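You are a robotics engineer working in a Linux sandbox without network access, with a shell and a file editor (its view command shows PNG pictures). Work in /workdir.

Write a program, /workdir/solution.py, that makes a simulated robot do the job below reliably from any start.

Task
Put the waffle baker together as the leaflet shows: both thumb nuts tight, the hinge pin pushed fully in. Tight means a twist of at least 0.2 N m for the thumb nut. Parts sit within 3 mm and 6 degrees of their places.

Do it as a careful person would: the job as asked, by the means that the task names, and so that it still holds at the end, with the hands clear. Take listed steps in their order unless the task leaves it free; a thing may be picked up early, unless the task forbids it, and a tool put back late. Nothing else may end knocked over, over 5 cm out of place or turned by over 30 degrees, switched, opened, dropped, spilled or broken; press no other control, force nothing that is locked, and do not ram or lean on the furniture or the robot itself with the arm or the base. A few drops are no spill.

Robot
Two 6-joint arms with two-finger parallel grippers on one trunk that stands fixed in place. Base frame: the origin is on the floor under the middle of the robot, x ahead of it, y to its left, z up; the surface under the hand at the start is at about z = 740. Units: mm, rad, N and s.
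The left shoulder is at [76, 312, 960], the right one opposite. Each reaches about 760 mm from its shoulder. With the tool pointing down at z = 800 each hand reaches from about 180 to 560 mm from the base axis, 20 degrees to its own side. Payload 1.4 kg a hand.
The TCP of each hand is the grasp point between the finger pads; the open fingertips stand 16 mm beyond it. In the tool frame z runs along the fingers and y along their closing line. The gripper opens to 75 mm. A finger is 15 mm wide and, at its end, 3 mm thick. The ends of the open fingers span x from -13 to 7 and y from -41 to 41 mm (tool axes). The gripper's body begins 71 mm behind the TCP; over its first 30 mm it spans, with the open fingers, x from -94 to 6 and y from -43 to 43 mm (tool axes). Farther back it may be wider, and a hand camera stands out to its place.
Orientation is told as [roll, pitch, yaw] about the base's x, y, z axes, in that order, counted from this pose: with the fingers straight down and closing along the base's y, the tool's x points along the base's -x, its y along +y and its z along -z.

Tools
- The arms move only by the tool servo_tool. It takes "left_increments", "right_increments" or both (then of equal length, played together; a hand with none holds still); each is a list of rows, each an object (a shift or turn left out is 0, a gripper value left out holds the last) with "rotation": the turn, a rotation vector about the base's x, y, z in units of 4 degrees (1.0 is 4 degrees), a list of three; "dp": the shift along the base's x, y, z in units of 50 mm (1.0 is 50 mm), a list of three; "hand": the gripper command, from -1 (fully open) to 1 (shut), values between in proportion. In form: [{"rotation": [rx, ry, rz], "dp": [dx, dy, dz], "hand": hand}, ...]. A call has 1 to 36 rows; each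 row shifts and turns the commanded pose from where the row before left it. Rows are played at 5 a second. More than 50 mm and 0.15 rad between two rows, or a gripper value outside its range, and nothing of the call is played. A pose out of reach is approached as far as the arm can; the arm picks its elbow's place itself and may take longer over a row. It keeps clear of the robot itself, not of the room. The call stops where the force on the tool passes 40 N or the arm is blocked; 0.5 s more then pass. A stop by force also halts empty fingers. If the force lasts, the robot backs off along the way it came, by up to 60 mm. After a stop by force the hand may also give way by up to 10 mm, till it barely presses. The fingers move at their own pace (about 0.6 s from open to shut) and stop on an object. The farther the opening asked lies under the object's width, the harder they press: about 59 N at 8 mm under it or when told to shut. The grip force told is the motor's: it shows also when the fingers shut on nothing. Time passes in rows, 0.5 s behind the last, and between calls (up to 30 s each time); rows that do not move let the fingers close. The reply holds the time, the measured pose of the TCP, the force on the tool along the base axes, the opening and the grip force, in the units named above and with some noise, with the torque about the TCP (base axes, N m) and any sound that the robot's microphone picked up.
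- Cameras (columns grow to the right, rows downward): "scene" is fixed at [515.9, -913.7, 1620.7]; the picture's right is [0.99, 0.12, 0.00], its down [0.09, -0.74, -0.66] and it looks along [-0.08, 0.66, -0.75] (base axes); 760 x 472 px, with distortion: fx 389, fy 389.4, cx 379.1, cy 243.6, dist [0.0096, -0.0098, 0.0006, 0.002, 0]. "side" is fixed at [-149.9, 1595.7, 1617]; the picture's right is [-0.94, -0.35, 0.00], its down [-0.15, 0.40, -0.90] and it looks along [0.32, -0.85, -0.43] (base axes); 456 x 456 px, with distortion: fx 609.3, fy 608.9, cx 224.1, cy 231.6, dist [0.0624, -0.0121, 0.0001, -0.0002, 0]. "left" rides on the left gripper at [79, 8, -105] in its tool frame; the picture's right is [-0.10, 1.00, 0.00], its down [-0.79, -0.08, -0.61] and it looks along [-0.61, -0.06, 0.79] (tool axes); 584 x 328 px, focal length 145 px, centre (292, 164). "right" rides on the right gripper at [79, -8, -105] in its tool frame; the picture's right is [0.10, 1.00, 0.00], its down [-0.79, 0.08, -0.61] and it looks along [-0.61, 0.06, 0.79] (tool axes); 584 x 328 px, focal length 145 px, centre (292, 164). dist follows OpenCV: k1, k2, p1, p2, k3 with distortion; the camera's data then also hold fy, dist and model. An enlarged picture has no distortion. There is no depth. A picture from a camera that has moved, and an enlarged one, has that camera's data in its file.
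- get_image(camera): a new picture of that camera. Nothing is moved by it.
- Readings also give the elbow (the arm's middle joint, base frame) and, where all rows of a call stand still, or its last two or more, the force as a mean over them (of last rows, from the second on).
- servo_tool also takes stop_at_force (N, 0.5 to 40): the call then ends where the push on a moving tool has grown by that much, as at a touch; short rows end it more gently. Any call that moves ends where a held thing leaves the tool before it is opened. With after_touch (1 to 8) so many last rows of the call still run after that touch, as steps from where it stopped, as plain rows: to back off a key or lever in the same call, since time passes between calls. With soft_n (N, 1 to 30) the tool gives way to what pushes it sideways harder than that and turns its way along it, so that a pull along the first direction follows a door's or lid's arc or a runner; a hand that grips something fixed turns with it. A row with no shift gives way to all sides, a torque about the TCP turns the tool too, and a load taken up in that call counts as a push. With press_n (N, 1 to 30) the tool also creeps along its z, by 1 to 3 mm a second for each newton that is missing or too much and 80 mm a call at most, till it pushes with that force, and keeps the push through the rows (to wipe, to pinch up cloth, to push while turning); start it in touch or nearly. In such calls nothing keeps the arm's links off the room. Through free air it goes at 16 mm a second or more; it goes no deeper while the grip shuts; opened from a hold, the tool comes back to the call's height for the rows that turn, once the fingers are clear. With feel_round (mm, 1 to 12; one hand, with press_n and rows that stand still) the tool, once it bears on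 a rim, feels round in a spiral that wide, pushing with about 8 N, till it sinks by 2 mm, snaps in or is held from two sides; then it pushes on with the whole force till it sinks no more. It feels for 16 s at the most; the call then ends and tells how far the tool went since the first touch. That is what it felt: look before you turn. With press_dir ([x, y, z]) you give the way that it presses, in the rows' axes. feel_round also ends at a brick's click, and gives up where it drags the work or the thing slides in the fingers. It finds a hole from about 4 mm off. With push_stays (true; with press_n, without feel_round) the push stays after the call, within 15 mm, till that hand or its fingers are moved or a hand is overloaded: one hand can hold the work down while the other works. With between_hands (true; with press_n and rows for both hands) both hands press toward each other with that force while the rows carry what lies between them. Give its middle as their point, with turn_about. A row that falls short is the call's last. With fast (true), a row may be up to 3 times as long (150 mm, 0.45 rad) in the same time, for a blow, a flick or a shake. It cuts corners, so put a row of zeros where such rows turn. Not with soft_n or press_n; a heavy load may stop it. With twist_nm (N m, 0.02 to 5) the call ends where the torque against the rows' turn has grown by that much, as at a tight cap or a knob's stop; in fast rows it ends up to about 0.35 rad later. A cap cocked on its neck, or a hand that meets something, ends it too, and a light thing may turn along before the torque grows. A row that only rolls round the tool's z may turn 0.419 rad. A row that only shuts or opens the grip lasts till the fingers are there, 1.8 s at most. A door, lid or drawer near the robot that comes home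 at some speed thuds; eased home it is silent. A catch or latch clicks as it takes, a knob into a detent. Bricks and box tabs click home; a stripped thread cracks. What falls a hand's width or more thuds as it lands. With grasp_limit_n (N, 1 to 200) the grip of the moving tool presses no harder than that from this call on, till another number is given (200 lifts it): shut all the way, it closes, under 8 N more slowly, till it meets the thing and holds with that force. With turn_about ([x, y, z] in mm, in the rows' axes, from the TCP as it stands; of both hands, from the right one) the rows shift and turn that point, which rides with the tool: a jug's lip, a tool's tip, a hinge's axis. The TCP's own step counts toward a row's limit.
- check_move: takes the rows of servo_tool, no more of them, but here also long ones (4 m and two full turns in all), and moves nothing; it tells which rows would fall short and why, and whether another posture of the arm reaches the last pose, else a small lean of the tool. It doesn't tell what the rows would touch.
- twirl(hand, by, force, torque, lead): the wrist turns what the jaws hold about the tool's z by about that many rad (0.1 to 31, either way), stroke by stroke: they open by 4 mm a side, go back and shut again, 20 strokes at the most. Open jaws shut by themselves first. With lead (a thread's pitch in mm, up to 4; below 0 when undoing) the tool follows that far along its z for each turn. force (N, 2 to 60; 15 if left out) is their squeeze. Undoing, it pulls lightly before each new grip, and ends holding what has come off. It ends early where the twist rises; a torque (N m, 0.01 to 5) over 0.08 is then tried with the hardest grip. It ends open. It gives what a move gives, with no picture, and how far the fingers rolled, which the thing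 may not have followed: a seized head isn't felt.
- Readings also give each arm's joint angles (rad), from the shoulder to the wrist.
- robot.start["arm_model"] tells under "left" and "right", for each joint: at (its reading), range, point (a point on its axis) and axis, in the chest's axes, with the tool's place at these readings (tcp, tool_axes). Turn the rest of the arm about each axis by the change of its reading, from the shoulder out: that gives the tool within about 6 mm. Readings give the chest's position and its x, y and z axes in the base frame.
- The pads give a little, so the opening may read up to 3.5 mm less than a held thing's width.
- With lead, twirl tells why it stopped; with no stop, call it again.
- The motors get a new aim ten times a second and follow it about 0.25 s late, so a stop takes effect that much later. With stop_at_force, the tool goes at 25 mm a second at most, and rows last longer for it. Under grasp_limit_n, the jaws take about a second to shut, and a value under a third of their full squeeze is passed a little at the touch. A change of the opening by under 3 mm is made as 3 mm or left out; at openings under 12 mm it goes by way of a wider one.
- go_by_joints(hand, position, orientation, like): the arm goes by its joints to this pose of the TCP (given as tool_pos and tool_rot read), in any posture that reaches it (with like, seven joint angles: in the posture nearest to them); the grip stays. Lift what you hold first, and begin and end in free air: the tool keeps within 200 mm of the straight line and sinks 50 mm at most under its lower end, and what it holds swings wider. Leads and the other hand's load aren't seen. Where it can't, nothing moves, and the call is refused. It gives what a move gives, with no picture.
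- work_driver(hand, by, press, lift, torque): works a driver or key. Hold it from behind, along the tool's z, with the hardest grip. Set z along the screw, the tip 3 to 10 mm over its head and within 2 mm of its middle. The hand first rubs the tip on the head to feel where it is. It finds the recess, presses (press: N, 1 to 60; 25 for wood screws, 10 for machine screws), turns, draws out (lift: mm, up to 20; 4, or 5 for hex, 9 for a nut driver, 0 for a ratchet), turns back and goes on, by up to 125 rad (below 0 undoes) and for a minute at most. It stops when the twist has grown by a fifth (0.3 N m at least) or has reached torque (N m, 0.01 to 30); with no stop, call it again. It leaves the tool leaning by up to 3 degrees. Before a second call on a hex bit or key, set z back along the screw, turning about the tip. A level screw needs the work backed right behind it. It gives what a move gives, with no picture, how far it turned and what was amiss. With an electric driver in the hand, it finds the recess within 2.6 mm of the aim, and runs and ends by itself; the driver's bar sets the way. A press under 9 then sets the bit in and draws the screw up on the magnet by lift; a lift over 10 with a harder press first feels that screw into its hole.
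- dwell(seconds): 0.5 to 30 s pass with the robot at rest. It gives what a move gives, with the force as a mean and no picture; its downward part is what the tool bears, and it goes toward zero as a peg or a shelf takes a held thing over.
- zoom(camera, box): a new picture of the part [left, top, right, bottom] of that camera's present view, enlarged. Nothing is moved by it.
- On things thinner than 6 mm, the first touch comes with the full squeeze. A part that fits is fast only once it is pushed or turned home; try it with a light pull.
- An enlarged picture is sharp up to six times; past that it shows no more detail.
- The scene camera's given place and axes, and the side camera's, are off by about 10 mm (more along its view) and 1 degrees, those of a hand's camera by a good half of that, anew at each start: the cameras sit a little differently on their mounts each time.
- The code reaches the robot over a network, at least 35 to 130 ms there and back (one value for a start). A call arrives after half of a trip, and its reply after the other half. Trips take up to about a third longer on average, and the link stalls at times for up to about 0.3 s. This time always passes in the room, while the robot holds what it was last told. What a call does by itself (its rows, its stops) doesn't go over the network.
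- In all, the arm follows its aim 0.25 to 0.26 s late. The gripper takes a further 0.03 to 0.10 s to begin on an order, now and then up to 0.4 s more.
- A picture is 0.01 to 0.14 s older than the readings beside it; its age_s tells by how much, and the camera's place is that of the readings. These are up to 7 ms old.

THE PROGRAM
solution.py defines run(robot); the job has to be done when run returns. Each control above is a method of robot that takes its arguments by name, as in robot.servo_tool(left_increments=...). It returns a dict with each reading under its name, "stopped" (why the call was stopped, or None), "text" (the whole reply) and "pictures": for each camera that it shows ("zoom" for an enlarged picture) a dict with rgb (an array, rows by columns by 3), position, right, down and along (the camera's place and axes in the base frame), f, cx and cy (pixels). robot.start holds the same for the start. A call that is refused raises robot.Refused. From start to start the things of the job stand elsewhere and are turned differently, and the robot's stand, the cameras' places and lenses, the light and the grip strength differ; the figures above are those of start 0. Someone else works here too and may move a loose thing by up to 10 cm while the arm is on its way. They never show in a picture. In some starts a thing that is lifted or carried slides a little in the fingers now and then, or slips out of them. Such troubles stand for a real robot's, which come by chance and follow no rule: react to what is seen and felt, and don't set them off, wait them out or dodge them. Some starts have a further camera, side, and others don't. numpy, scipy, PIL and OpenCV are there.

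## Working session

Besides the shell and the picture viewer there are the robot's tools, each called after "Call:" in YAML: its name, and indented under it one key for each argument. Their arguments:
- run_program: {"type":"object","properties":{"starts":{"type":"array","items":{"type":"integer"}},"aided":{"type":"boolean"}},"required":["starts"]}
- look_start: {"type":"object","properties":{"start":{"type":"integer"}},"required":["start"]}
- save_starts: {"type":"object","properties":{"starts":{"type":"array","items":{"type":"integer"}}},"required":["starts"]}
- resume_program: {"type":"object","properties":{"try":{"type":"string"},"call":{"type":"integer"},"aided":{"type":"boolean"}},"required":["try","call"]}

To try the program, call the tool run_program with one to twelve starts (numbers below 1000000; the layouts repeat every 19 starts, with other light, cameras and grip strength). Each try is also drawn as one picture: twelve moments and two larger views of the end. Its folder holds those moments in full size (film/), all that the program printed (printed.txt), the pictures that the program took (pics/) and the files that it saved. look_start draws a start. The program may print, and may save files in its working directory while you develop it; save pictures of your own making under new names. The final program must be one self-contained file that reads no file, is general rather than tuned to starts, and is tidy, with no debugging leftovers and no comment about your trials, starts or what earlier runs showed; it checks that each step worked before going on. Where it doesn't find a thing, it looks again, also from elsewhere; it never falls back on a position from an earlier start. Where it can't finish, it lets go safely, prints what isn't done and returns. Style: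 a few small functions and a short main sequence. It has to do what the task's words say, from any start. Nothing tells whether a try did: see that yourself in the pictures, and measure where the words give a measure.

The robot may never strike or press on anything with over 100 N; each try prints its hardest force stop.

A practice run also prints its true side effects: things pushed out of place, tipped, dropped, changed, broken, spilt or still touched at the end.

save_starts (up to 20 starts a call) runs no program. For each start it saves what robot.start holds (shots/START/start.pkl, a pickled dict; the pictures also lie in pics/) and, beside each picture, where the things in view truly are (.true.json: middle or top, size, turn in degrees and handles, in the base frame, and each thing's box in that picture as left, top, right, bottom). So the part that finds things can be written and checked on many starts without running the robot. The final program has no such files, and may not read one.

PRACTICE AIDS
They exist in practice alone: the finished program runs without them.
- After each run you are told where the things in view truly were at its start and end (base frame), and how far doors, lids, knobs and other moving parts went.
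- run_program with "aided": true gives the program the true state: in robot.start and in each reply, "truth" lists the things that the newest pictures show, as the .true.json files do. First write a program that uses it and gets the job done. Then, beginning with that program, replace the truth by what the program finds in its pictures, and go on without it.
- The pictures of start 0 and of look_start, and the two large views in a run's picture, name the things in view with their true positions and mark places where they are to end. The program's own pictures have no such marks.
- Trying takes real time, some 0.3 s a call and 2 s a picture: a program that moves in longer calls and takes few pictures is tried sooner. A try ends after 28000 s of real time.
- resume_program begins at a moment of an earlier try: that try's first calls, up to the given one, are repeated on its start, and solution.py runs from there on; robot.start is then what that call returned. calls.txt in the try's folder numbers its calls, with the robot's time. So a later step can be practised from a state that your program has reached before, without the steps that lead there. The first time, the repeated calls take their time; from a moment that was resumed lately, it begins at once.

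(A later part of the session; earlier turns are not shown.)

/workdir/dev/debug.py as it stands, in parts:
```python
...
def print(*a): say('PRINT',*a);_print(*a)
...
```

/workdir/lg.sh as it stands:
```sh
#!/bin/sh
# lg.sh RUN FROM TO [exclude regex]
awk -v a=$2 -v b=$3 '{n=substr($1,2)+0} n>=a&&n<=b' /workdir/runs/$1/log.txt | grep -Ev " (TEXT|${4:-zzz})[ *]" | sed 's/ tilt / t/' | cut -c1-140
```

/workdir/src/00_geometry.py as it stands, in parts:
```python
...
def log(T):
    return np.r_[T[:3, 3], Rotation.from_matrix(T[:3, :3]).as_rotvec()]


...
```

Call:
run_program:
  starts: [20,21,22,23,24,25,26,27,28,32,35,37]
  aided: true

```text
start 20: the program ran to its end; ended at 1125 s after 638 calls; force stops 0; side effects: none; picture: runs/027_start20/film.png
truly, at the start (base frame, mm): waffle baker base middle [562.0, 92.0, 784.0], turned -84.0 degrees; drip ring middle [468.0, 320.0, 750.0], turned -81.0 degrees; waffle grid middle [576.0, -355.0, 749.0], turned 23.0 degrees; waffle baker lid middle [521.0, -133.0, 770.0], turned 91.0 degrees; hinge pin middle [534.0, 486.0, 747.0], turned 115.0 degrees; thumb nut middle [451.0, 492.0, 757.0], turned -172.0 degrees; thumb nut middle [299.0, 570.0, 749.0], turned 100.0 degrees; small parts board middle [401.0, 502.0, 748.0], turned -86.0 degrees; letter l tile middle [493.0, -645.0, 775.0], turned -86.0 degrees; letter f tile middle [563.0, -639.0, 775.0], turned -86.0 degrees; letter l tile middle [498.0, -701.0, 775.0], turned -86.0 degrees; letter h tile middle [567.0, -695.0, 775.0], turned -86.0 degrees
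truly, at the end (base frame, mm): waffle baker base middle [562.0, 92.0, 784.0], turned -84.0 degrees; drip ring middle [577.0, 94.0, 772.0], turned -76.0 degrees; waffle grid middle [579.0, 94.0, 799.0], turned -84.0 degrees; waffle baker lid middle [595.0, 96.0, 833.0], turned -84.0 degrees; hinge pin middle [676.0, 95.0, 817.0], turned -84.0 degrees; thumb nut middle [589.0, -5.0, 809.0], turned 80.0 degrees; thumb nut middle [567.0, 194.0, 809.0], turned 72.0 degrees; small parts board middle [400.0, 504.0, 748.0], turned -86.0 degrees; letter l tile middle [493.0, -645.0, 775.0], turned -86.0 degrees; letter f tile middle [563.0, -639.0, 775.0], turned -86.0 degrees; letter l tile middle [498.0, -701.0, 775.0], turned -86.0 degrees; letter h tile middle [567.0, -695.0, 775.0], turned -86.0 degrees; letter a tile middle [633.0, -634.0, 775.0], turned -86.0 degrees; letter m tile middle [502.0, -756.0, 775.0], turned -86.0 degrees; tile holder middle [567.0, -695.0, 749.0], turned -86.0 degrees
Mishap: the left hand was stopped on its way.
Mishap: the fingers have missed the grid.
Mishap: the grid has slipped.
Mishap: the right hand was stopped on its way.
Mishap: the lid does not sit.
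The waffle baker is together.

start 21: the program ran to its end; ended at 1041 s after 569 calls; force stops 0; side effects: none; picture: runs/027_start21/film.png
truly, at the start (base frame, mm): waffle baker base middle [501.0, 76.0, 784.0], turned -89.0 degrees; drip ring middle [471.0, 313.0, 750.0], turned -89.0 degrees; waffle grid middle [666.0, -379.0, 749.0], turned 93.0 degrees; waffle baker lid middle [547.0, -153.0, 770.0], turned -93.0 degrees; hinge pin middle [430.0, 504.0, 755.0], turned -82.0 degrees; thumb nut middle [199.0, 314.0, 749.0], turned -15.0 degrees; thumb nut middle [593.0, 228.0, 749.0], turned -3.0 degrees; letter l tile middle [438.0, -650.0, 775.0], turned -89.0 degrees; small parts board middle [449.0, 503.0, 748.0], turned -98.0 degrees; letter f tile middle [508.0, -648.0, 775.0], turned -89.0 degrees; letter l tile middle [439.0, -706.0, 775.0], turned -89.0 degrees; letter h tile middle [509.0, -704.0, 775.0], turned -89.0 degrees; letter a tile middle [578.0, -647.0, 775.0], turned -89.0 degrees; letter m tile middle [440.0, -762.0, 775.0], turned -89.0 degrees; tile holder middle [509.0, -704.0, 749.0], turned -89.0 degrees
truly, at the end (base frame, mm): waffle baker base middle [501.0, 76.0, 784.0], turned -89.0 degrees; drip ring middle [517.0, 76.0, 772.0], turned -165.0 degrees; waffle grid middle [518.0, 76.0, 799.0], turned 91.0 degrees; waffle baker lid middle [533.0, 77.0, 833.0], turned -89.0 degrees; hinge pin middle [613.0, 68.0, 817.0], turned -89.0 degrees; thumb nut middle [514.0, 176.0, 809.0], turned 46.0 degrees; thumb nut middle [519.0, -24.0, 809.0], turned -46.0 degrees; small parts board middle [449.0, 503.0, 748.0], turned -98.0 degrees; letter l tile middle [438.0, -650.0, 775.0], turned -89.0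 degrees; letter f tile middle [508.0, -648.0, 775.0], turned -89.0 degrees; letter l tile middle [439.0, -706.0, 775.0], turned -89.0 degrees; letter h tile middle [509.0, -704.0, 775.0], turned -89.0 degrees; letter a tile middle [578.0, -647.0, 775.0], turned -89.0 degrees; letter m tile middle [440.0, -762.0, 775.0], turned -89.0 degrees; tile holder middle [509.0, -704.0, 749.0], turned -89.0 degrees; letter e tile middle [579.0, -703.0, 775.0], turned -89.0 degrees
The waffle baker is together.

start 22: the program ran to its end; ended at 1067 s after 601 calls; force stops 1, the hardest at 40 N; side effects: none; picture: runs/027_start22/film.png
truly, at the start (base frame, mm): waffle baker base middle [536.0, 68.0, 784.0], turned -80.0 degrees; drip ring middle [385.0, 305.0, 750.0], turned -84.0 degrees; waffle grid middle [495.0, -383.0, 749.0], turned -177.0 degrees; waffle baker lid middle [453.0, -169.0, 770.0], turned -88.0 degrees; hinge pin middle [502.0, 498.0, 747.0], turned 22.0 degrees; thumb nut middle [527.0, 240.0, 749.0], turned 180.0 degrees; thumb nut middle [654.0, 265.0, 749.0], turned 78.0 degrees; small parts board middle [422.0, 516.0, 748.0], turned -107.0 degrees; letter l tile middle [455.0, -672.0, 775.0], turned -87.0 degrees; letter f tile middle [525.0, -668.0, 775.0], turned -87.0 degrees; letter l tile middle [458.0, -728.0, 775.0], turned -87.0 degrees; letter h tile middle [528.0, -724.0, 775.0], turned -87.0 degrees; letter a tile middle [595.0, -664.0, 775.0], turned -87.0 degrees; letter m tile middle [462.0, -784.0, 775.0], turned -87.0 degrees; tile holder middle [528.0, -724.0, 749.0], turned -87.0 degrees
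truly, at the end (base frame, mm): waffle baker base middle [536.0, 68.0, 784.0], turned -80.0 degrees; drip ring middle [551.0, 71.0, 772.0], turned 17.0 degrees; waffle grid middle [553.0, 72.0, 799.0], turned -80.0 degrees; waffle baker lid middle [568.0, 75.0, 833.0], turned -81.0 degrees; hinge pin middle [650.0, 78.0, 817.0], turned -79.0 degrees; thumb nut middle [569.0, -28.0, 809.0], turned 125.0 degrees; thumb nut middle [535.0, 169.0, 809.0], turned 31.0 degrees; small parts board middle [422.0, 517.0, 748.0], turned -107.0 degrees; letter l tile middle [455.0, -672.0, 775.0], turned -87.0 degrees; letter f tile middle [525.0, -668.0, 775.0], turned -87.0 degrees; letter l tile middle [458.0, -728.0, 775.0], turned -87.0 degrees; letter h tile middle [528.0, -724.0, 775.0], turned -87.0 degrees; letter a tile middle [595.0, -664.0, 775.0], turned -87.0 degrees
Mishap: the ring is not where it was.
Mishap: the right hand was stopped on its way.
The waffle baker is together.

start 23: the program ran to its end; ended at 667 s after 385 calls; force stops 0; side effects: none; picture: runs/027_start23/film.png
truly, at the start (base frame, mm): waffle baker base middle [534.0, 9.0, 784.0], turned -91.0 degrees; drip ring middle [386.0, 254.0, 750.0], turned -8.0 degrees; waffle grid middle [451.0, -433.0, 749.0], turned -110.0 degrees; waffle baker lid middle [415.0, -207.0, 770.0], turned -91.0 degrees; hinge pin middle [430.0, 487.0, 747.0], turned 96.0 degrees; thumb nut middle [341.0, 506.0, 749.0], turned 21.0 degrees; thumb nut middle [351.0, 383.0, 749.0], turned -165.0 degrees
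truly, at the end (base frame, mm): waffle baker base middle [534.0, 9.0, 784.0], turned -91.0 degrees; drip ring middle [550.0, 8.0, 772.0], turned -129.0 degrees; waffle grid middle [551.0, 9.0, 799.0], turned -91.0 degrees; waffle baker lid middle [415.0, -207.0, 770.0], turned -91.0 degrees; hinge pin middle [430.0, 487.0, 747.0], turned 96.0 degrees; thumb nut middle [552.0, 109.0, 809.0], turned 19.0 degrees; thumb nut middle [294.0, 250.0, 753.0], turned -28.0 degrees; small parts board middle [496.0, 492.0, 748.0], turned -95.0 degrees; letter l tile middle [397.0, -704.0, 775.0], turned -92.0 degrees; letter f tile middle [467.0, -706.0, 775.0], turned -92.0 degrees; letter l tile middle [396.0, -760.0, 775.0], turned -92.0 degrees; letter a tile middle [537.0, -709.0, 775.0], turned -92.0 degrees; letter h tile middle [466.0, -762.0, 775.0], turned -92.0 degrees
Mishap: the grid has slipped.
Mishap: the left hand was stopped on its way.
Giving up, as the nut could not be found. Not done: right thumb nut, lid, hinge pin.

start 24: the program ran to its end; ended at 901 s after 550 calls; force stops 0; side effects: none; picture: runs/027_start24/film.png
truly, at the start (base frame, mm): waffle baker base middle [507.0, -148.0, 784.0], turned -97.0 degrees; drip ring middle [532.0, 79.0, 750.0], turned -99.0 degrees; waffle grid middle [363.0, -572.0, 749.0], turned -169.0 degrees; waffle baker lid middle [478.0, -359.0, 770.0], turned -97.0 degrees; hinge pin middle [601.0, 252.0, 747.0], turned -92.0 degrees; thumb nut middle [320.0, 114.0, 749.0], turned 23.0 degrees; thumb nut middle [347.0, 181.0, 749.0], turned 8.0 degrees; small parts board middle [504.0, 290.0, 748.0], turned -96.0 degrees; letter l tile middle [356.0, -855.0, 775.0], turned -96.0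 degrees
truly, at the end (base frame, mm): waffle baker base middle [507.0, -148.0, 784.0], turned -97.0 degrees; drip ring middle [523.0, -151.0, 772.0], turned -122.0 degrees; waffle grid middle [523.0, -151.0, 799.0], turned -97.0 degrees; waffle baker lid middle [539.0, -151.0, 833.0], turned -96.0 degrees; hinge pin middle [618.0, -171.0, 817.0], turned -98.0 degrees; thumb nut middle [511.0, -249.0, 809.0], turned -29.0 degrees; thumb nut middle [535.0, -50.0, 809.0], turned -68.0 degrees; small parts board middle [504.0, 290.0, 748.0], turned -96.0 degrees
Mishap: the ring is not where it was.
The waffle baker is together.

start 25: the program ran to its end; ended at 1031 s after 574 calls; force stops 0; side effects: none; picture: runs/027_start25/film.png
truly, at the start (base frame, mm): waffle baker base middle [521.0, -85.0, 784.0], turned -94.0 degrees; drip ring middle [487.0, 142.0, 750.0], turned -93.0 degrees; waffle grid middle [421.0, -554.0, 749.0], turned 160.0 degrees; waffle baker lid middle [437.0, -314.0, 770.0], turned 89.0 degrees; hinge pin middle [407.0, 357.0, 747.0], turned -102.0 degrees; thumb nut middle [283.0, 258.0, 749.0], turned 17.0 degrees; thumb nut middle [580.0, 275.0, 749.0], turned -72.0 degrees; small parts board middle [473.0, 337.0, 748.0], turned -93.0 degrees; letter l tile middle [380.0, -815.0, 775.0], turned -93.0 degrees
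truly, at the end (base frame, mm): waffle baker base middle [521.0, -85.0, 784.0], turned -94.0 degrees; drip ring middle [537.0, -86.0, 772.0], turned -143.0 degrees; waffle grid middle [537.0, -87.0, 799.0], turned -94.0 degrees; waffle baker lid middle [553.0, -88.0, 833.0], turned -94.0 degrees; hinge pin middle [633.0, -103.0, 817.0], turned -94.0 degrees; thumb nut middle [529.0, -186.0, 809.0], turned -161.0 degrees; thumb nut middle [544.0, 14.0, 809.0], turned -163.0 degrees; small parts board middle [473.0, 337.0, 748.0], turned -93.0 degrees
Mishap: the ring is not where it was.
Mishap: the nut has slipped.
Mishap: the right hand was stopped on its way.
The waffle baker is together.

start 26: the program ran to its end; ended at 1025 s after 570 calls; force stops 0; side effects: none; picture: runs/027_start26/film.png
truly, at the start (base frame, mm): waffle baker base middle [528.0, 38.0, 784.0], turned -99.0 degrees; drip ring middle [499.0, 276.0, 750.0], turned -96.0 degrees; waffle grid middle [420.0, -373.0, 749.0], turned 177.0 degrees; waffle baker lid middle [474.0, -189.0, 770.0], turned -95.0 degrees; hinge pin middle [397.0, 416.0, 747.0], turned -176.0 degrees; thumb nut middle [285.0, 314.0, 749.0], turned -68.0 degrees; thumb nut middle [637.0, 445.0, 749.0], turned 152.0 degrees; letter l tile middle [376.0, -681.0, 775.0], turned -95.0 degrees; small parts board middle [500.0, 467.0, 748.0], turned -95.0 degrees; letter f tile middle [445.0, -687.0, 775.0], turned -95.0 degrees; letter l tile middle [371.0, -737.0, 775.0], turned -95.0 degrees; letter a tile middle [515.0, -693.0, 775.0], turned -95.0 degrees; letter h tile middle [441.0, -743.0, 775.0], turned -95.0 degrees; tile holder middle [441.0, -743.0, 749.0], turned -95.0 degrees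; letter m tile middle [366.0, -793.0, 775.0], turned -95.0 degrees; letter e tile middle [510.0, -749.0, 775.0], turned -95.0 degrees
truly, at the end (base frame, mm): waffle baker base middle [528.0, 37.0, 784.0], turned -99.0 degrees; drip ring middle [543.0, 35.0, 772.0], turned -90.0 degrees; waffle grid middle [543.0, 35.0, 799.0], turned -100.0 degrees; waffle baker lid middle [560.0, 33.0, 833.0], turned -99.0 degrees; hinge pin middle [638.0, 10.0, 817.0], turned -100.0 degrees; thumb nut middle [528.0, -64.0, 809.0], turned -37.0 degrees; thumb nut middle [559.0, 133.0, 809.0], turned 96.0 degrees; small parts board middle [500.0, 467.0, 748.0], turned -95.0 degrees; letter l tile middle [376.0, -681.0, 775.0], turned -95.0 degrees; letter f tile middle [445.0, -687.0, 775.0], turned -95.0 degrees; letter l tile middle [371.0, -737.0, 775.0], turned -95.0 degrees; letter h tile middle [441.0, -743.0, 775.0], turned -95.0 degrees; letter a tile middle [515.0, -693.0, 775.0], turned -95.0 degrees; letter m tile middle [366.0, -793.0, 775.0], turned -95.0 degrees; tile holder middle [441.0, -743.0, 749.0], turned -95.0 degrees
Mishap: the nut is not tight.
Mishap: the lid has slipped.
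Mishap: the lid has slipped.
The waffle baker is together.

start 27: the program ran to its end; ended at 901 s after 490 calls; force stops 0; side effects: none; picture: runs/027_start27/film.png
truly, at the start (base frame, mm): waffle baker base middle [527.0, 68.0, 784.0], turned -95.0 degrees; drip ring middle [520.0, 316.0, 750.0], turned -96.0 degrees; waffle grid middle [577.0, -454.0, 749.0], turned -166.0 degrees; waffle baker lid middle [434.0, -173.0, 770.0], turned -76.0 degrees; hinge pin middle [436.0, 527.0, 747.0], turned -111.0 degrees; thumb nut middle [675.0, 468.0, 749.0], turned 106.0 degrees; thumb nut middle [301.0, 439.0, 749.0], turned 167.0 degrees; small parts board middle [531.0, 506.0, 748.0], turned -97.0 degrees
truly, at the end (base frame, mm): waffle baker base middle [527.0, 69.0, 784.0], turned -95.0 degrees; drip ring middle [542.0, 67.0, 772.0], turned -87.0 degrees; waffle grid middle [543.0, 67.0, 799.0], turned -95.0 degrees; waffle baker lid middle [560.0, 66.0, 833.0], turned -95.0 degrees; hinge pin middle [639.0, 48.0, 817.0], turned -96.0 degrees; thumb nut middle [552.0, 167.0, 809.0], turned 21.0 degrees; thumb nut middle [534.0, -33.0, 809.0], turned 152.0 degrees; letter l tile middle [375.0, -639.0, 775.0], turned -97.0 degrees; letter f tile middle [444.0, -647.0, 775.0], turned -97.0 degrees; letter l tile middle [368.0, -695.0, 775.0], turned -97.0 degrees; small parts board middle [531.0, 506.0, 748.0], turned -97.0 degrees; letter h tile middle [438.0, -702.0, 775.0], turned -97.0 degrees; letter a tile middle [514.0, -655.0, 775.0], turned -97.0 degrees; tile holder middle [438.0, -702.0, 749.0], turned -97.0 degrees; letter m tile middle [362.0, -750.0, 775.0], turned -97.0 degrees; letter e tile middle [508.0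, -710.0, 775.0], turned -97.0 degrees
Mishap: the nut is not where it was.
The waffle baker is together.

start 28: the program ran to its end; ended at 959 s after 518 calls; force stops 0; side effects: none; picture: runs/027_start28/film.png
truly, at the start (base frame, mm): waffle baker base middle [507.0, -142.0, 784.0], turned -105.0 degrees; drip ring middle [511.0, 97.0, 750.0], turned -96.0 degrees; waffle grid middle [504.0, -613.0, 749.0], turned 171.0 degrees; waffle baker lid middle [418.0, -377.0, 770.0], turned -92.0 degrees; hinge pin middle [517.0, 337.0, 747.0], turned -34.0 degrees; thumb nut middle [649.0, 171.0, 749.0], turned -88.0 degrees; thumb nut middle [274.0, 53.0, 749.0], turned -130.0 degrees; small parts board middle [433.0, 320.0, 748.0], turned -91.0 degrees
truly, at the end (base frame, mm): waffle baker base middle [507.0, -142.0, 784.0], turned -105.0 degrees; drip ring middle [523.0, -146.0, 772.0], turned -157.0 degrees; waffle grid middle [522.0, -146.0, 799.0], turned -105.0 degrees; waffle baker lid middle [538.0, -151.0, 833.0], turned -105.0 degrees; hinge pin middle [613.0, -181.0, 817.0], turned -106.0 degrees; thumb nut middle [547.0, -49.0, 809.0], turned -110.0 degrees; thumb nut middle [497.0, -243.0, 809.0], turned 162.0 degrees; small parts board middle [432.0, 320.0, 748.0], turned -91.0 degrees
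Mishap: the right hand was stopped on its way.
The waffle baker is together.

start 32: the program ran to its end; ended at 1067 s after 634 calls; force stops 0; side effects: none; picture: runs/027_start32/film.png
truly, at the start (base frame, mm): waffle baker base middle [540.0, 107.0, 784.0], turned -81.0 degrees; drip ring middle [370.0, 328.0, 750.0], turned -170.0 degrees; waffle grid middle [559.0, -398.0, 749.0], turned 131.0 degrees; waffle baker lid middle [537.0, -123.0, 770.0], turned 102.0 degrees; hinge pin middle [303.0, 590.0, 747.0], turned -28.0 degrees; thumb nut middle [288.0, 461.0, 749.0], turned 143.0 degrees; thumb nut middle [656.0, 590.0, 749.0], turned -18.0 degrees; small parts board middle [423.0, 526.0, 748.0], turned -84.0 degrees; letter l tile middle [519.0, -625.0, 775.0], turned -84.0 degrees; letter f tile middle [589.0, -618.0, 775.0], turned -84.0 degrees; letter l tile middle [525.0, -681.0, 775.0], turned -84.0 degrees
truly, at the end (base frame, mm): waffle baker base middle [540.0, 107.0, 784.0], turned -81.0 degrees; drip ring middle [556.0, 110.0, 772.0], turned 78.0 degrees; waffle grid middle [555.0, 110.0, 799.0], turned 98.0 degrees; waffle baker lid middle [572.0, 113.0, 833.0], turned -81.0 degrees; hinge pin middle [653.0, 114.0, 817.0], turned -81.0 degrees; thumb nut middle [570.0, 11.0, 809.0], turned -7.0 degrees; thumb nut middle [540.0, 209.0, 809.0], turned -101.0 degrees; small parts board middle [423.0, 526.0, 748.0], turned -84.0 degrees; letter l tile middle [519.0, -625.0, 775.0], turned -84.0 degrees; letter l tile middle [525.0, -681.0, 775.0], turned -84.0 degrees; letter f tile middle [589.0, -618.0, 775.0], turned -84.0 degrees; letter h tile middle [594.0, -673.0, 775.0], turned -84.0 degrees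; letter m tile middle [531.0, -736.0, 775.0], turned -84.0 degrees
Mishap: the right hand was stopped on its way.
Mishap: the lid has slipped.
The waffle baker is together.

start 35: the program ran to its end; ended at 538 s after 315 calls; force stops 0; side effects: none; picture: runs/027_start35/film.png
truly, at the start (base frame, mm): waffle baker base middle [567.0, 96.0, 784.0], turned -90.0 degrees; drip ring middle [504.0, 326.0, 750.0], turned -88.0 degrees; waffle grid middle [575.0, -422.0, 749.0], turned -63.0 degrees; waffle baker lid middle [525.0, -146.0, 770.0], turned -83.0 degrees; hinge pin middle [331.0, 579.0, 747.0], turned 70.0 degrees; thumb nut middle [664.0, 328.0, 749.0], turned 88.0 degrees; thumb nut middle [389.0, 464.0, 757.0], turned -94.0 degrees; small parts board middle [383.0, 523.0, 748.0], turned -114.0 degrees
truly, at the end (base frame, mm): waffle baker base middle [567.0, 96.0, 784.0], turned -90.0 degrees; drip ring middle [584.0, 97.0, 772.0], turned -134.0 degrees; waffle grid middle [584.0, 96.0, 799.0], turned 90.0 degrees; waffle baker lid middle [525.0, -146.0, 770.0], turned -83.0 degrees; hinge pin middle [331.0, 579.0, 747.0], turned 70.0 degrees; thumb nut middle [664.0, 328.0, 749.0], turned 88.0 degrees; thumb nut middle [382.0, 463.0, 760.0], turned -85.0 degrees; small parts board middle [383.0, 523.0, 748.0], turned -114.0 degrees; letter l tile middle [512.0, -638.0, 775.0], turned -88.0 degrees; letter l tile middle [514.0, -694.0, 775.0], turned -88.0 degrees; letter f tile middle [582.0, -636.0, 775.0], turned -88.0 degrees; letter h tile middle [584.0, -692.0, 775.0], turned -88.0 degrees; letter m tile middle [516.0, -750.0, 775.0], turned -88.0 degrees
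Mishap: the nut has slipped.
Mishap: the left hand was stopped on its way.
Mishap: the nut is not where it was.
Mishap: the nut is not where it was.
Mishap: the nut is not where it was.
Mishap: the nut is not where it was.
Mishap: the nut is not where it was.
Mishap: the nut is not where it was.
Mishap: the nut is not where it was.
Mishap: the nut is not where it was.
Mishap: the nut is not where it was.
Mishap: the nut is not where it was.
Mishap: the nut is not where it was.
Mishap: the nut is not where it was.
Giving up, as the nut could not be fitted. Not done: left thumb nut, right thumb nut, lid, hinge pin.

start 37: the program ran to its end; ended at 1094 s after 614 calls; force stops 0; side effects: none; picture: runs/027_start37/film.png
truly, at the start (base frame, mm): waffle baker base middle [508.0, -19.0, 784.0], turned -86.0 degrees; drip ring middle [434.0, 203.0, 750.0], turned -85.0 degrees; waffle grid middle [532.0, -507.0, 749.0], turned -56.0 degrees; waffle baker lid middle [442.0, -260.0, 770.0], turned -79.0 degrees; hinge pin middle [290.0, 219.0, 747.0], turned 70.0 degrees; thumb nut middle [286.0, 121.0, 749.0], turned 35.0 degrees; thumb nut middle [560.0, 363.0, 749.0], turned -104.0 degrees; small parts board middle [393.0, 394.0, 748.0], turned -85.0 degrees
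truly, at the end (base frame, mm): waffle baker base middle [508.0, -19.0, 784.0], turned -86.0 degrees; drip ring middle [525.0, -18.0, 772.0], turned -108.0 degrees; waffle grid middle [523.0, -18.0, 799.0], turned -86.0 degrees; waffle baker lid middle [540.0, -17.0, 833.0], turned -86.0 degrees; hinge pin middle [621.0, -21.0, 817.0], turned -86.0 degrees; thumb nut middle [531.0, -118.0, 809.0], turned -11.0 degrees; thumb nut middle [516.0, 81.0, 809.0], turned -169.0 degrees; small parts board middle [393.0, 394.0, 748.0], turned -85.0 degrees; letter l tile middle [462.0, -759.0, 775.0], turned -85.0 degrees
Mishap: the left hand was stopped on its way.
Mishap: the ring is not where it was.
Mishap: the pin has not gone in.
Mishap: the right hand was stopped on its way.
The waffle baker is together.
```

```bash
cd /workdir && python3 sum.py 027 | sed 's/the held thing left the tool/LEFT/g; s/<the \(left\|right\) hand was stopped on its way.>//g; s/ (\(left\|right\) hand)//g'
```

```text
027_start20: | c48 RING l <c58 row 5: LEFT> <c58 the left hand was stopped on its way.> | c67 RING l i12 d0.0 p3 s(0.1,0.5) | c122 GRID r <c132 the fingers have missed the grid.> | c142 GRID r <c151 row 3: LEFT> <c151 the grid has slipped.> | c161 GRID r <c173 row 3: LEFT> <c173 the right hand was stopped on its way.> | c183 GRID r <c200 row 4: the force on the tool changed by as much as was asked> | c203 GRID l i14 d0.1 p-2 s(0.3,1.4) | c264 NUT l i9 d0.4 p2 s(0.2,0.7) screw l20 t19 | c363 NUT l i9 d0.1 p1 s(0.2,0.2) screw r17 t22 | c465 LID r | c485 LID l i12 d0.5 p-0 s(0.7,3.3) <c541 the lid does not sit.> s(0.9,2.7) | c547 PIN l | c567 PIN r i12 d-0.9 p4 s(0.3,1.6) h(0.5,0.6) <c636 together.> [c638 cpu154 real1282 pics266 clk1125]
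027_start21: | c95 RING l i9 d0.1 p1 s(0.1,0.5) | c142 GRID r i10 d-0.1 p-6 s(0.1,1.4) | c192 NUT l | c212 NUT l i10 d-0.0 p1 s(-0.2,0.4) screw l21 t18 | c312 NUT l i12 d-0.1 p1 s(-0.0,0.2) screw r20 t19 | c419 LID r i15 d0.4 p-6 s(0.7,2.6) | c483 PIN l | c504 PIN r i10 d-0.2 p2 s(0.4,1.1) h(-0.1,0.7) <c567 together.> [c569 cpu141 real1208 pics255 clk1040]
027_start22: | c51 RING l <c53 the ring is not where it was.> | c62 RING l i11 d0.3 p0 s(0.1,0.9) | c114 GRID r <c127 row 4: LEFT> <c127 the right hand was stopped on its way.> | c137 GRID r i11 d0.2 p-7 s(0.1,1.7) | c190 NUT l i11 d-0.1 p2 s(0.1,0.3) screw l21 t18 | c292 NUT l i10 d0.3 p0 s(0.2,0.2) screw r18 t21 | c398 LID r | c417 LID l i14 d0.4 p-3 s(0.3,1.7) | c478 PIN l | c499 PIN r i16 d0.3 p7 s(0.5,0.8) h(1.6,0.4) h(2.0,0.6) <c596 row 17: the force on the tool passed its limit at 40 N (the readings are from after the stop)> h(0.5,0.8) <c599 together.> [c601 cpu147 real1313 pics267 clk1066]
027_start23: | c52 RING l i11 d0.1 p2 s(0.0,0.6) | c104 GRID r <c115 row 3: LEFT> <c115 the grid has slipped.> | c125 GRID r i11 d0.1 p-6 s(0.2,1.4) | c179 NUT l i9 d0.1 p1 s(-0.0,0.2) screw l20 t19 | c278 NUT l <c292 row 10: LEFT> <c292 the left hand was stopped on its way.> <c384 Giving up, as the nut could not be found. Not done: right thumb nut, lid, hinge pin.> [c385 cpu92 real721 pics169 clk666]
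027_start24: | c41 RING r <c44 the ring is not where it was.> | c54 RING l i13 d0.1 p-2 s(-0.0,1.1) | c113 GRID r i13 d0.1 p-1 s(-0.0,1.2) | c173 NUT r i14 d0.3 p2 s(0.5,0.3) screw r21 t18 | c286 NUT r i9 d0.2 p2 s(0.0,0.1) screw r21 t18 | c381 LID r i13 d0.4 p-2 s(0.2,0.5) | c440 PIN l | c461 PIN r i18 d0.8 p3 s(0.7,1.4) h(0.9,0.6) <c548 together.> [c550 cpu129 real1104 pics258 clk900]
027_start25: | c50 RING l <c52 the ring is not where it was.> | c62 RING r i10 d-0.1 p1 s(0.1,0.6) | c113 GRID r i12 d0.1 p-1 s(0.1,0.9) | c170 NUT l i12 d0.1 p0 s(-0.1,0.2) screw l20 t19 | c277 NUT r <c289 row 3: LEFT> <c289 the nut has slipped.> | c303 NUT r i8 d0.1 p2 s(0.1,0.3) screw r20 t19 | c399 LID r <c412 row 3: LEFT> <c412 the right hand was stopped on its way.> | c421 LID r | c441 LID r i10 d0.3 p-4 s(0.4,0.9) | c491 PIN l | c511 PIN r i10 d0.3 p1 s(0.8,0.5) h(0.6,0.5) <c572 together.> [c574 cpu130 real1157 pics242 clk1031]
027_start26: | c45 RING l i10 d0.2 p3 s(0.1,0.3) | c92 GRID r i14 d-0.1 p-4 s(0.3,0.8) | c154 NUT l i8 d0.3 p2 s(0.3,0.7) screw l20 t19 | c249 NUT l i13 d0.0 p-0 s(0.1,0.2) screw r21 t4 <c321 the nut is not tight.> s(0.9,1.1) screw r21 t16 | c370 LID r <c382 row 3: LEFT> <c382 the lid has slipped.> | c392 LID r | c408 LID l <c420 row 3: LEFT> <c420 the lid has slipped.> | c430 LID l i11 d0.5 p-7 s(0.7,0.7) | c485 PIN l | c506 PIN r i10 d1.1 p3 s(0.4,1.3) h(0.2,0.5) <c568 together.> [c570 cpu134 real1207 pics245 clk1024]
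027_start27: | c40 RING l i11 d0.2 p1 s(0.2,1.2) | c91 GRID r i10 d0.5 p-5 s(0.0,0.5) | c141 NUT l <c144 the nut is not where it was.> | c153 NUT l i11 d0.4 p-0 s(0.5,0.2) screw l20 t19 | c257 NUT l i8 d0.2 p1 s(0.1,0.1) screw r21 t18 | c347 LID r | c365 LID l i8 d0.3 p-6 s(0.1,1.4) | c410 PIN l | c427 PIN r i9 d-0.1 p1 s(0.2,1.1) h(0.2,0.4) <c488 together.> [c490 cpu116 real1047 pics214 clk900]
027_start28: | c47 RING r i12 d0.2 p2 s(0.0,1.2) | c104 GRID r <c118 row 3: LEFT> <c118 the right hand was stopped on its way.> | c127 GRID r i10 d0.1 p-1 s(0.1,0.6) | c178 NUT l i9 d0.1 p-1 s(0.3,0.8) screw r21 t18 | c275 NUT r i9 d0.3 p3 s(0.1,0.2) screw r21 t18 | c371 LID r i10 d0.3 p-3 s(0.2,0.6) | c422 PIN l | c443 PIN r i9 d0.3 p1 s(-0.1,2.3) h(1.2,0.2) h(1.4,0.4) <c516 together.> [c518 cpu123 real1107 pics223 clk959]
027_start32: | c48 RING l i10 d-0.0 p2 s(0.1,0.8) | c98 GRID r <c113 row 6: LEFT> <c113 the right hand was stopped on its way.> | c123 GRID r | c141 GRID l i9 d0.3 p-4 s(0.1,0.3) | c188 NUT l i12 d0.2 p-2 s(0.1,0.2) screw l21 t18 | c295 NUT l i12 d0.0 p1 s(0.1,0.3) screw l16 t23 | c410 LID r <c423 row 3: LEFT> <c423 the lid has slipped.> | c433 LID r | c451 LID l i13 d0.3 p-2 s(0.2,0.6) | c511 PIN l | c532 PIN r i22 d-0.8 p2 s(0.6,0.8) h(-0.3,0.7) <c632 together.> [c634 cpu141 real1226 pics273 clk1067]
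027_start35: | c38 RING l i10 d0.4 p2 s(0.1,0.9) | c88 GRID r | c107 GRID l i11 d0.4 p-3 s(0.2,0.7) | c161 NUT l <c175 the nut has slipped.> <c176 row 1: LEFT> <c176 the left hand was stopped on its way.> | c185 NUT l <c187 the nut is not where it was.> | c196 NUT l <c198 the nut is not where it was.> | c207 NUT l <c209 the nut is not where it was.> | c218 NUT l <c220 the nut is not where it was.> | c229 NUT l <c231 the nut is not where it was.> | c240 NUT l <c242 the nut is not where it was.> | c251 NUT l <c253 the nut is not where it was.> | c262 NUT l <c264 the nut is not where it was.> | c273 NUT l <c275 the nut is not where it was.> | c284 NUT l <c286 the nut is not where it was.> | c299 NUT l <c301 the nut is not where it was.> | c310 NUT l <c312 the nut is not where it was.> <c312 Giving up, as the nut could not be fitted. Not done: left thumb nut, right thumb nut, lid, hinge pin.> [c315 cpu109 real541 pics133 clk538]
027_start37: | c40 RING l <c54 row 4: LEFT> <c54 the left hand was stopped on its way.> | c64 RING l <c66 the ring is not where it was.> | c76 RING l i11 d-0.1 p-0 s(0.0,0.7) | c130 GRID r i14 d-0.1 p-1 s(-0.0,0.8) | c195 NUT l i10 d0.3 p0 s(0.1,0.2) screw l20 t19 | c296 NUT r i9 d0.1 p2 s(0.0,0.2) screw r21 t18 | c394 LID r i8 d0.5 p-6 s(0.5,0.8) | c436 PIN l | c453 PIN r i10 d3.4 p10 <c506 the pin has not gone in.> | c524 PIN r <c539 row 5: LEFT> <c539 the right hand was stopped on its way.> | c549 PIN r i10 d-0.5 p2 s(-0.2,1.4) h(-0.7,0.8) <c612 together.> [c614 cpu155 real1234 pics267 clk1094]
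```

```bash
cd /workdir && cat > dev/slips.py <<'EOF'
import sys,glob,re,collections
tot=collections.Counter();sl=collections.Counter()
for f in sorted(sum((glob.glob(f'/workdir/runs/{r}*/log.txt') for r in sys.argv[1:]),[])):
    T={int(l.split()[0]):float(l.split()[1]) for l in open(f.replace('log.txt','calls.txt')) if l.split()[0].isdigit()}
    s=''
    for l in open(f):
        w=l.split()
        if len(w)<2: continue
        if w[1]=='ROUTE': name=w[2];lean=w[8]
        if w[1]=='GRIP': c=int(w[0][1:]);s+=f' {name[0]}';tot[name]+=1;wd=w[2]
        if 'left the tool' in l: s+=f'!({lean},w{wd},{T[int(w[0][1:])]-T[c]:.1f}s)';sl[name]+=1
        if '* WIDE' in l: s+='~'
    print(f.split('/')[-2],s)
print(tot,sl)
EOF
python3 dev/slips.py 026 027
```

```text
026_start20  r~ g g~
026_start21  r g n~ n l p p p p p!(-41.6,w16.10,3.4s) p!(-50,w15.10,3.3s) p!(-40,w15.60,7.2s)
026_start22  r~~~~ r~ g~ n n l l~ p~ p~ p
026_start24  r~~~ r g n n l~~ p p~~~~~~~~~~~~~~~~~~ p p!(-35,w15.90,9.2s) p!(-35,w15.40,7.7s)
026_start25  r!(-30,w2.20,4.5s) r~ g~ n n!(-35,w24.40,3.6s)
026_start26  r~~~~~ r
026_start28  r~~~ g~ n n l p p p!(-40,w16.30,7.7s) p!(-35,w16.60,3.3s) p p!(-30,w16.00,3.8s)
026_start31  r g n n l p p p!(-41.6,w15.00,3.1s)
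027_start20  r!(-10,w2.10,3.3s) r~ g g!(-20,w3.10,1.5s) g!(-10,w3.10,3.0s) g g n n l l p p
027_start21  r~ g n n n l p p
027_start22  r g!(-40,w3.40,3.7s) g~ n~ n l l~ p p~~~~
027_start23  r g!(-40,w3.50,1.3s) g n~ n!(-45,w24.80,5.0s)
027_start24  r g n n l p p~~~
027_start25  r g~ n n!(-35,w24.80,1.2s) n l!(-10,w20.00,3.5s) l l p p
027_start26  r g~~~~~ n n l!(-15,w20.00,1.3s) l l!(-35,w20.00,2.0s) l p p
027_start27  r~~ g~ n n l l p p
027_start28  r g!(-20,w3.50,3.0s) g n n l p p
027_start32  r g!(-10,w3.40,4.2s) g g n~~~~ n l!(-20,w19.80,1.3s) l l~~~ p~~ p~~~~~~~
027_start35  r g g~ n!(15,w24.80,2.0s)
027_start37  r!(-10,w1.80,3.1s) r~ g n n l p p p!(-5,w15.70,3.2s) p
Counter({'pin': 46, 'nut': 37, 'grid': 30, 'ring': 26, 'lid': 26}) Counter({'pin': 10, 'grid': 6, 'nut': 4, 'lid': 4, 'ring': 3})
```

```bash
cd /workdir && ./lg.sh 027_start20 528 547 'ring|grid|nut|board' | head -30; echo; ./lg.sh 027_start22 552 600 'ring|grid|nut|board|base|lid' | head -40
```

```text
c528 o215 r base q0.26 n43 inn [-0.2 -0.4 0.2 0 -0.1 0] at [565.4 91.3 740.2 0.1 0.2 5.6] err [-12.4 -2.3 0.8] t0
c528 o215 r lid* q0.38 n152 inn [-0.2 -0.2 -0.2 0.1 -0.2 0] at [1 -0.6 66.1 -0.2 -0.1 0] err [-11.4 -3.6 0.8] t0
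c528 INS 8 d 3.14 miss 1.16 pressed -6.29 [0.2 0.8 -4.2]
c530 o216 l base q0.43 n31 inn [0.4 0.3 -1.1 0.1 0 0] at [565.4 91.3 740.2 0.1 0.2 5.6] err [-12.4 -2.2 0.8] t0
c530 o216 l lid* q0.40 n114 inn [-1 0.2 0.4 0.1 0.9 -0.1] at [2.8 -1.1 63.6 -0.2 -0.1 0] err [-11.5 -3.8 1.3] t0
c531 o217 r base q0.24 n53 inn [0.4 0 -0.2 0 0 -0.1] at [565.4 91.3 740.2 0.1 0.2 5.6] err [-12.4 -2.2 0.8] t0
c531 o217 r lid* q0.33 n147 inn [-0.1 -0.1 -0.1 0.2 0.1 0.1] at [2.8 -1.1 63.5 -0.1 0 0.1] err [-11.5 -3.9 1.2] t0
c531 INS 9 d 0.52 miss 3.03 pressed -4.54 [6.2 -3.6 1.2]
c533 o218 l base q0.40 n32 inn [0.4 0.3 -1 0.1 -0.1 0] at [565.3 91.4 740.2 0.1 0.2 5.6] err [-12.4 -2.2 0.8] t0
c533 o218 l lid* q0.43 n112 inn [-0.8 0.2 0.3 0.1 0.8 0] at [2.7 -1 63.6 -0.2 0.1 0] err [-11.5 -3.8 1.3] t0
c534 o219 r base q0.24 n53 inn [0.2 -0.1 0 0 0 0] at [565.3 91.4 740.2 0.1 0.2 5.6] err [-12.4 -2.2 0.8] t0
c534 o219 r lid* q0.36 n147 inn [-0.1 -0.1 0 0.2 -0.1 0.1] at [2.8 -1 63.6 -0.1 0.1 0.1] err [-11.5 -3.8 1.2] t0
c534 INS 10 d 0.52 miss 3.02 pressed -2.38 [6.1 -4 1.7]
c536 o220 l base q0.40 n33 inn [0.4 0.2 -0.9 0.1 -0.1 0] at [565.3 91.4 740.2 0.1 0.2 5.6] err [-12.4 -2.2 0.8] t0
c536 o220 l lid* q0.45 n112 inn [-0.7 0.1 0.2 0 0.6 -0.1] at [2.8 -1.1 63.6 -0.2 0.1 -0.1] err [-11.5 -3.8 1.2] t0
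c537 o221 r base q0.25 n55 inn [0.2 0 -0.3 0.1 -0.1 -0.1] at [565.3 91.4 740.2 0.1 0.2 5.6] err [-12.4 -2.2 0.8] t0
c537 o221 r lid* q0.35 n147 inn [0 0 -0.1 0.2 -0.1 0.1] at [2.8 -1.1 63.5 -0.1 0.1 0] err [-11.5 -3.8 1.2] t0
c537 INS 11 d 0.50 miss 3.02 pressed -0.33 [2.9 -1.9 3.6]
c540 o222 l base q0.42 n92 inn [0 -0.4 0.5 0 0 0.1] at [565.3 91.4 740.2 0.1 0.2 5.6] err [-12.5 -2.2 0.8] t0
c540 o222 l lid q0.39 n176 inn [-0.1 1 -0.5 0.1 -0.5 -0.7] at [2.7 -1.1 64 -0.2 -0.4 -0.2] err [-11.9 -4 1.7] t0
c541 o223 r base q0.28 n51 inn [0.2 0.2 -0.3 0.1 -0.1 -0.1] at [565.3 91.3 740.2 0.1 0.2 5.6] err [-12.5 -2.3 0.8] t0
c541 o223 r lid q0.36 n168 inn [0.5 0.1 -0.7 0.1 0.3 0.1] at [3.1 -1.1 63.6 -0.1 -0.2 -0.2] err [-11.4 -4 1.3] t0
c541 SITS lid 0.65 3.34
c541 PRINT Mishap: the lid does not sit.
c545 o224 l base q0.55 n156 inn [1.4 1.5 -2.5 0.2 0.3 0.4] at [568.5 91.4 740.2 0.1 0.2 5.9] err [-9.3 -2.3 0.8] t0
c547 o225 l base q0.42 n96 inn [1.7 -0.5 -1.6 0.1 -0.1 0] at [567.3 91.7 740.2 0.1 0.2 5.8] err [-10.5 -1.9 0.8] t0
c547 o225 l lid q0.46 n204 inn [-0.8 0.3 0.7 -0.2 0.1 0.1] at [2.4 -0.9 64.1 -0.3 -0.1 -0.1] err [-10.5 -3 1.8] t0
c547 SITS lid 0.89 2.71
c547 DONE lid
c547 ROUTE pin left [1.7 -2.1 11.8 -10.2 -9.8 -178.2]

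c553 o246 r pin* q0.47 n33 inn [1.7 0.1 -0.9 0 -0.5 0] at [97.2 -65.2 79.3 -39.9 -0.9 90.9] err [0.1 10.1 1.9] t6
c554 o247 l pin* q0.45 n83 inn [0.6 0.2 1.8 0 1 0.1] at [97 -65.5 79.4 -39.9 -0.7 90.7] err [0.1 9.7 1.8] t6
c554 INS 12 d 27.61 miss 2.15 pressed -1.04 [-7.5 -4.2 2.8]
c556 o248 r pin* q0.40 n24 inn [2.4 0.2 -1.2 0 -0.6 0.1] at [97.3 -50.8 79.5 -39.9 -0.5 90.6] err [-0.3 10.2 1.8] t6
c557 o249 l pin* q0.35 n65 inn [0.9 0.1 2 0 1.1 -0.3] at [97.2 -51.1 79.6 -39.9 -0.3 90.3] err [-0.2 10 1.8] t6
c557 INS 13 d 13.19 miss 1.62 pressed -1.25 [-7.9 -5.1 2.4]
c559 o250 r pin* q0.44 n23 inn [-2.8 -0.3 2 0 -0.7 0.2] at [98.2 -44.7 77.3 -39.5 1.1 89] err [1.2 10.6 -0.1] t6
c560 o251 l pin* q0.32 n53 inn [-0.6 0.2 1.4 0.2 -0.8 -0.9] at [97.9 -45.7 77.7 -39.5 0.8 88.8] err [1.2 9.6 0.4] t6
c560 INS 14 d 7.85 miss 2.58 pressed 5.06 [-8.8 -8.3 3.7]
c562 o252 r pin* q0.46 n23 inn [-1.7 -0.1 1.1 0 -0.4 0.1] at [98 -37.7 77.9 -40.1 -0.1 89.3] err [0.6 9.4 0] t5
c563 o253 l pin* q0.33 n28 inn [-4 -0.8 -5.9 -0.1 -0.9 -1.4] at [98.1 -38.2 78.3 -40.1 -0.4 89.1] err [0.9 9 0.6] t5
c563 INS 15 d 0.32 miss 2.02 pressed 6.59 [6.5 -0.5 3.8]
c566 o254 r pin q0.54 n68 inn [-1.2 5 1.3 0.1 -0.1 1.4] at [97 -40.3 79.5 -40.7 0.2 90] err [0.7 7.6 2.5] t15
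c567 o255 l pin q0.37 n31 inn [1.9 1.1 -1.8 0.2 -0.4 0] at [97.7 -38.4 77.6 -40.7 0 90.1] err [1 9.5 0.6] t15
c567 SITS pin 0.47 0.85
c576 PUSHED [2.1 -1.5 -1 -129.4 22.9 -154.7] [-8.5 -8.2 2.2]
c578 o258 r pin q0.60 n68 inn [-1.5 -0.7 0.4 0 0.2 0] at [97.7 -39.3 78.4 0 0 90] err [0.3 7.3 1.4] t15
c579 o259 l pin q0.31 n16 inn [-2.4 -2.6 -2.2 0.1 -0.2 -0.1] at [97.6 -39.6 78.3 0 0 90] err [0.4 7 1.4] t15
c579 HOME 1.64 0.42
c586 PUSHED [3.9 -1 -3.3 -131.8 22.2 -158.3] [-13.2 -15.4 9]
c588 o262 r pin q0.59 n68 inn [-0.9 -0.9 0.6 -0.1 0.5 1.1] at [97.8 -39.2 78.5 0 0.1 90.2] err [0.8 7.4 1.4] t15
c589 o263 l pin q0.28 n19 inn [-0.7 0.2 -0.1 0.2 0.5 0.3] at [97.7 -39.9 78.5 0 0.1 90.2] err [1 6.6 1.5] t15
c589 HOME 1.96 0.58
c596 STOP stopped in row 17 (right hand): the force on the tool passed its limit at 40 N (the readings are from after the stop); the command
c596 PUSHED [-1.2 -1.1 -5.1 -134.7 19.5 -163.3] [3.2 0.1 0]
c598 o266 r pin q0.59 n68 inn [-0.8 -0.8 0.5 -0.1 0.4 0.5] at [97.7 -39.3 78.4 0 0.1 90.1] err [0.9 7.1 1.4] t15
c599 o267 l pin q0.30 n16 inn [-1 -2.7 -2.1 -0.2 0.4 0.5] at [97.9 -38.6 78.1 0 0.1 90.2] err [1 7.7 1.1] t15
c599 HOME 0.54 0.77
c599 DONE hinge pin
c599 PRINT The waffle baker is together.
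```

```bash
cd /workdir && ./lg.sh 027_start26 300 335 'ring|grid|board|base|lid' | head -40; echo; ./lg.sh 027_start37 485 524 'ring|grid|nut|board|base|lid' | head -40
```

```text
c300 o148 l nut q0.00 n0 inn [0 0 0 0 0 0] at [-0.1 100.1 60.3 0.4 0.2 -18.3] err [2.7 9.1 0.6] t0
c300 o148 l nut* q0.54 n48 inn [-0.1 -0.2 -0.1 -0.2 0.4 0] at [0.1 -100 66 0 -0.1 49.9] err [6.4 8.8 1.2] t0
c301 o149 r nut q0.00 n0 inn [0 0 0 0 0 0] at [-0.1 100.1 60.3 0.4 0.2 -18.3] err [2.7 9.2 0.6] t0
c301 o149 r nut* q0.36 n39 inn [0.9 -0.1 -0.2 0.1 -0.9 0.1] at [0 -100 66 0 -0.3 49.9] err [6.5 8.9 1.2] t0
c301 INS 12 d 0.04 miss 0.06 pressed -1.09 [2.9 -2.5 2.9]
c304 o150 l nut q0.55 n76 inn [-1.2 -0.1 0.6 -0.3 0.3 0] at [-0.4 -101.1 66.3 -0.1 0 50.3] err [5.9 7.9 1.4] t0
c304 o150 l nut q0.00 n0 inn [0 0 0 0 0 0] at [-0.1 100.1 60.3 0.4 0.2 -18.3] err [2.7 9.2 0.6] t0
c305 o151 r nut q0.50 n84 inn [-1.3 0.4 0.4 0 -0.2 0] at [-0.1 -100.1 66.1 -0.1 -0.2 50.3] err [6.3 8.8 1.2] t0
c305 o151 r nut q0.00 n0 inn [0 0 0 0 0 0] at [-0.1 100.1 60.3 0.4 0.2 -18.3] err [2.7 9.2 0.6] t0
c305 SITS nut 0.11 0.17
c305 STROKE right 21 [536.1 -59.9 823.2 0.1 -29.8 97.4]
c308 o152 r nut q0.29 n73 inn [-0.1 6.6 -3.1 -0.2 0 0.1] at [-0.3 99.9 60 0.4 0.2 -18.3] err [3.6 12.8 0.4] t0
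c308 o152 r nut q0.46 n76 inn [0.5 -0.7 1 -0.3 -0.2 0] at [0.3 -100 66.2 -0.2 -0.3 50.3] err [10.3 13.1 1.4] t0
c311 TURN 0 6.03 False -139.67 25.20 [17 -38 3]
c313 STOP stopped in row 4 (right hand): the torque grew by the amount asked; the commanded pose is now the measured one
c313 TURN 1 5.64 True -15.97 24.80 [16 -19 -8]
c314 o153 r nut q0.11 n53 inn [4.6 2.6 7.1 -0.1 -0.9 0.3] at [0.3 -100 66.2 -0.2 -0.3 50.3] err [10.3 13.1 1.4] t0
c314 o153 r nut q0.00 n0 inn [0 0 0 0 0 0] at [-0.3 99.9 60 0.4 0.2 -18.3] err [3.9 13.5 0.4] t0
c316 STOP stopped in row 4 (right hand): the torque grew by the amount asked; the commanded pose is now the measured one
c316 TURN 2 6.03 True -19.91 24.80 [5 -2 -10]
c317 o154 r nut q0.47 n46 inn [-3.8 -1.2 2.2 0.1 0.6 -0.2] at [-0.1 -100.2 66.8 -0.2 -0.1 50.3] err [9.9 13 2] t0
c317 o154 r nut q0.00 n0 inn [0 0 0 0 0 0] at [-0.3 99.9 60 0.4 0.2 -18.3] err [3.7 13.6 0.4] t0
c319 TURN 3 6.65 False -138.68 24.80 [-14 -2 5]
c321 PRINT Mishap: the nut is not tight.
c327 o156 r nut q0.56 n71 inn [-1.2 -0.4 0.6 -0.4 1.5 0] at [-0.2 -101.1 66.9 -0.6 1.2 50.3] err [7 9.2 2.1] t0
c327 o156 r nut q0.00 n0 inn [0 0 0 0 0 0] at [-0.3 99.9 60 0.4 0.2 -18.3] err [2.3 10.2 0.4] t0
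c327 SITS nut 0.89 1.12
c327 STROKE right 21 [536.9 -58.7 823.3 0.1 -29.8 97.7]
c329 o157 r nut q0.30 n71 inn [0.4 8.2 -2.9 0 0.3 0] at [-0.2 99.9 59.9 0.4 0.3 -18.3] err [4.5 13.2 0.4] t0
c329 o157 r nut q0.50 n77 inn [1.1 -0.4 -1 0.1 -1.2 0] at [-0.1 -101.3 66.6 -0.5 0.5 50.3] err [9.6 11.6 1.7] t0
c332 TURN 0 6.40 False -139.26 24.40 [20 -27 6]
c334 TURN 1 6.01 False -138.94 24.80 [7 -8 4]

c486 o210 r pin* q0.55 n73 inn [0.1 0 0 0 0.1 0] at [97.3 -91.7 78.3 -30.1 0.1 90] err [-1.8 12 0.9] t31
c487 o211 l pin* q0.07 n37 inn [1.1 1.5 0.4 0.1 0.3 0.1] at [97.3 -91.7 78.3 -30.1 0.1 90] err [-1.8 12 0.9] t31
c487 INS 5 d 53.78 miss 0.22 pressed 0.50 [-3.8 -1.6 0.3]
c489 o212 r pin* q0.59 n64 inn [0 0 0.2 0 -0.7 0] at [97.5 -90.5 78.6 -29.5 1.5 89] err [-1.3 12.2 0.5] t30
c490 o213 l pin* q0.05 n36 inn [0.2 0.6 0 0 0.2 0.1] at [97.5 -90.5 78.6 -29.5 1.5 89] err [-1.3 12.2 0.5] t30
c490 INS 6 d 52.64 miss 2.07 pressed 10.36 [-2.8 -5.3 2.6]
c492 o214 r pin* q0.55 n43 inn [0.1 -0.1 0.4 0 -1.7 0.3] at [97.8 -67.4 76.8 -30.1 -1.5 91] err [-1.3 12.2 0.2] t30
c493 o215 l pin* q0.07 n29 inn [3.1 1 2.8 -0.2 -0.9 -1.3] at [97.8 -67.4 76.8 -30.1 -1.5 90.9] err [-1.3 11.2 0.2] t30
c493 INS 7 d 29.48 miss 1.61 pressed 2.93 [7.5 3.1 -1.7]
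c495 o216 r pin* q0.42 n33 inn [0.4 -0.1 0.2 0 -1.4 0.8] at [97 -55.1 78.4 -29.8 -0.5 90.8] err [-2.3 11.3 0.3] t30
c496 o217 l pin* q0.00 n21 inn [0 0 0 0 0 0] at [97 -55.1 78.4 -29.8 -0.5 90.8] err [-2.3 11.3 0.3] t30
c496 INS 8 d 17.20 miss 1.30 pressed 4.43 [-5.1 -3.8 -1.5]
c498 o218 r pin* q0.29 n14 inn [-1.1 -0.1 -1.1 0 0.1 0] at [96.7 -41.3 78.7 -30.1 0 90.1] err [-2.7 11.9 0.4] t30
c499 o219 l pin* q0.00 n12 inn [0 0 0 0 0 0] at [96.7 -41.3 78.7 -30.1 0 90.1] err [-2.7 11.9 0.4] t30
c499 INS 9 d 3.43 miss 0.76 pressed 4.59 [5.1 1.6 -2.6]
c501 o220 r pin* q0.00 n9 inn [0 0 0 0 0 0] at [97.1 -37.9 78.3 -30.1 0.1 90] err [-2.6 11.4 -0.1] t30
c502 o221 l pin* q0.00 n4 inn [0 0 0 0 0 0] at [97.1 -37.9 78.3 -30.1 0.1 90] err [-2.6 11.4 -0.1] t30
c503 o222 r pin* q0.00 n9 inn [0 0 0 0 0 0] at [97.1 -37.9 78.4 -30.1 0.1 90] err [-2.6 11.3 0] t30
c504 o223 l pin* q0.00 n4 inn [0 0 0 0 0 0] at [97.1 -37.9 78.4 -30.1 0.1 90] err [-2.6 11.3 0] t30
c506 PRINT Mishap: the pin has not gone in.
c509 o224 r pin* q0.46 n83 inn [0.5 0.1 0.6 0 -1.5 -0.1] at [-248.8 63.7 34.7 -0.2 4 -125.7] err [-3.2 3.2 2.4] t5
c514 o225 r pin q0.45 n124 inn [-1.3 -0.2 1.9 0 0.1 -0.5] at [-246.2 63.6 9 0.1 5 -125.5] err [-5.6 3.4 0.2] t5
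c522 o228 l pin q0.37 n124 inn [-1.9 -3.1 5 0.2 0 0.9] at [-253 64.7 9 0.2 5.1 -125.4] err [-9.7 4.2 0.1] t5
c524 o229 l pin q0.42 n122 inn [0.3 4.1 0.4 0.1 0.1 0.6] at [-251.6 58.7 8.9 0.2 5.1 -126.2] err [-8.1 -1.4 0] t5
c524 ROUTE pin right [-0.1 0 10 0 -5 180]
```

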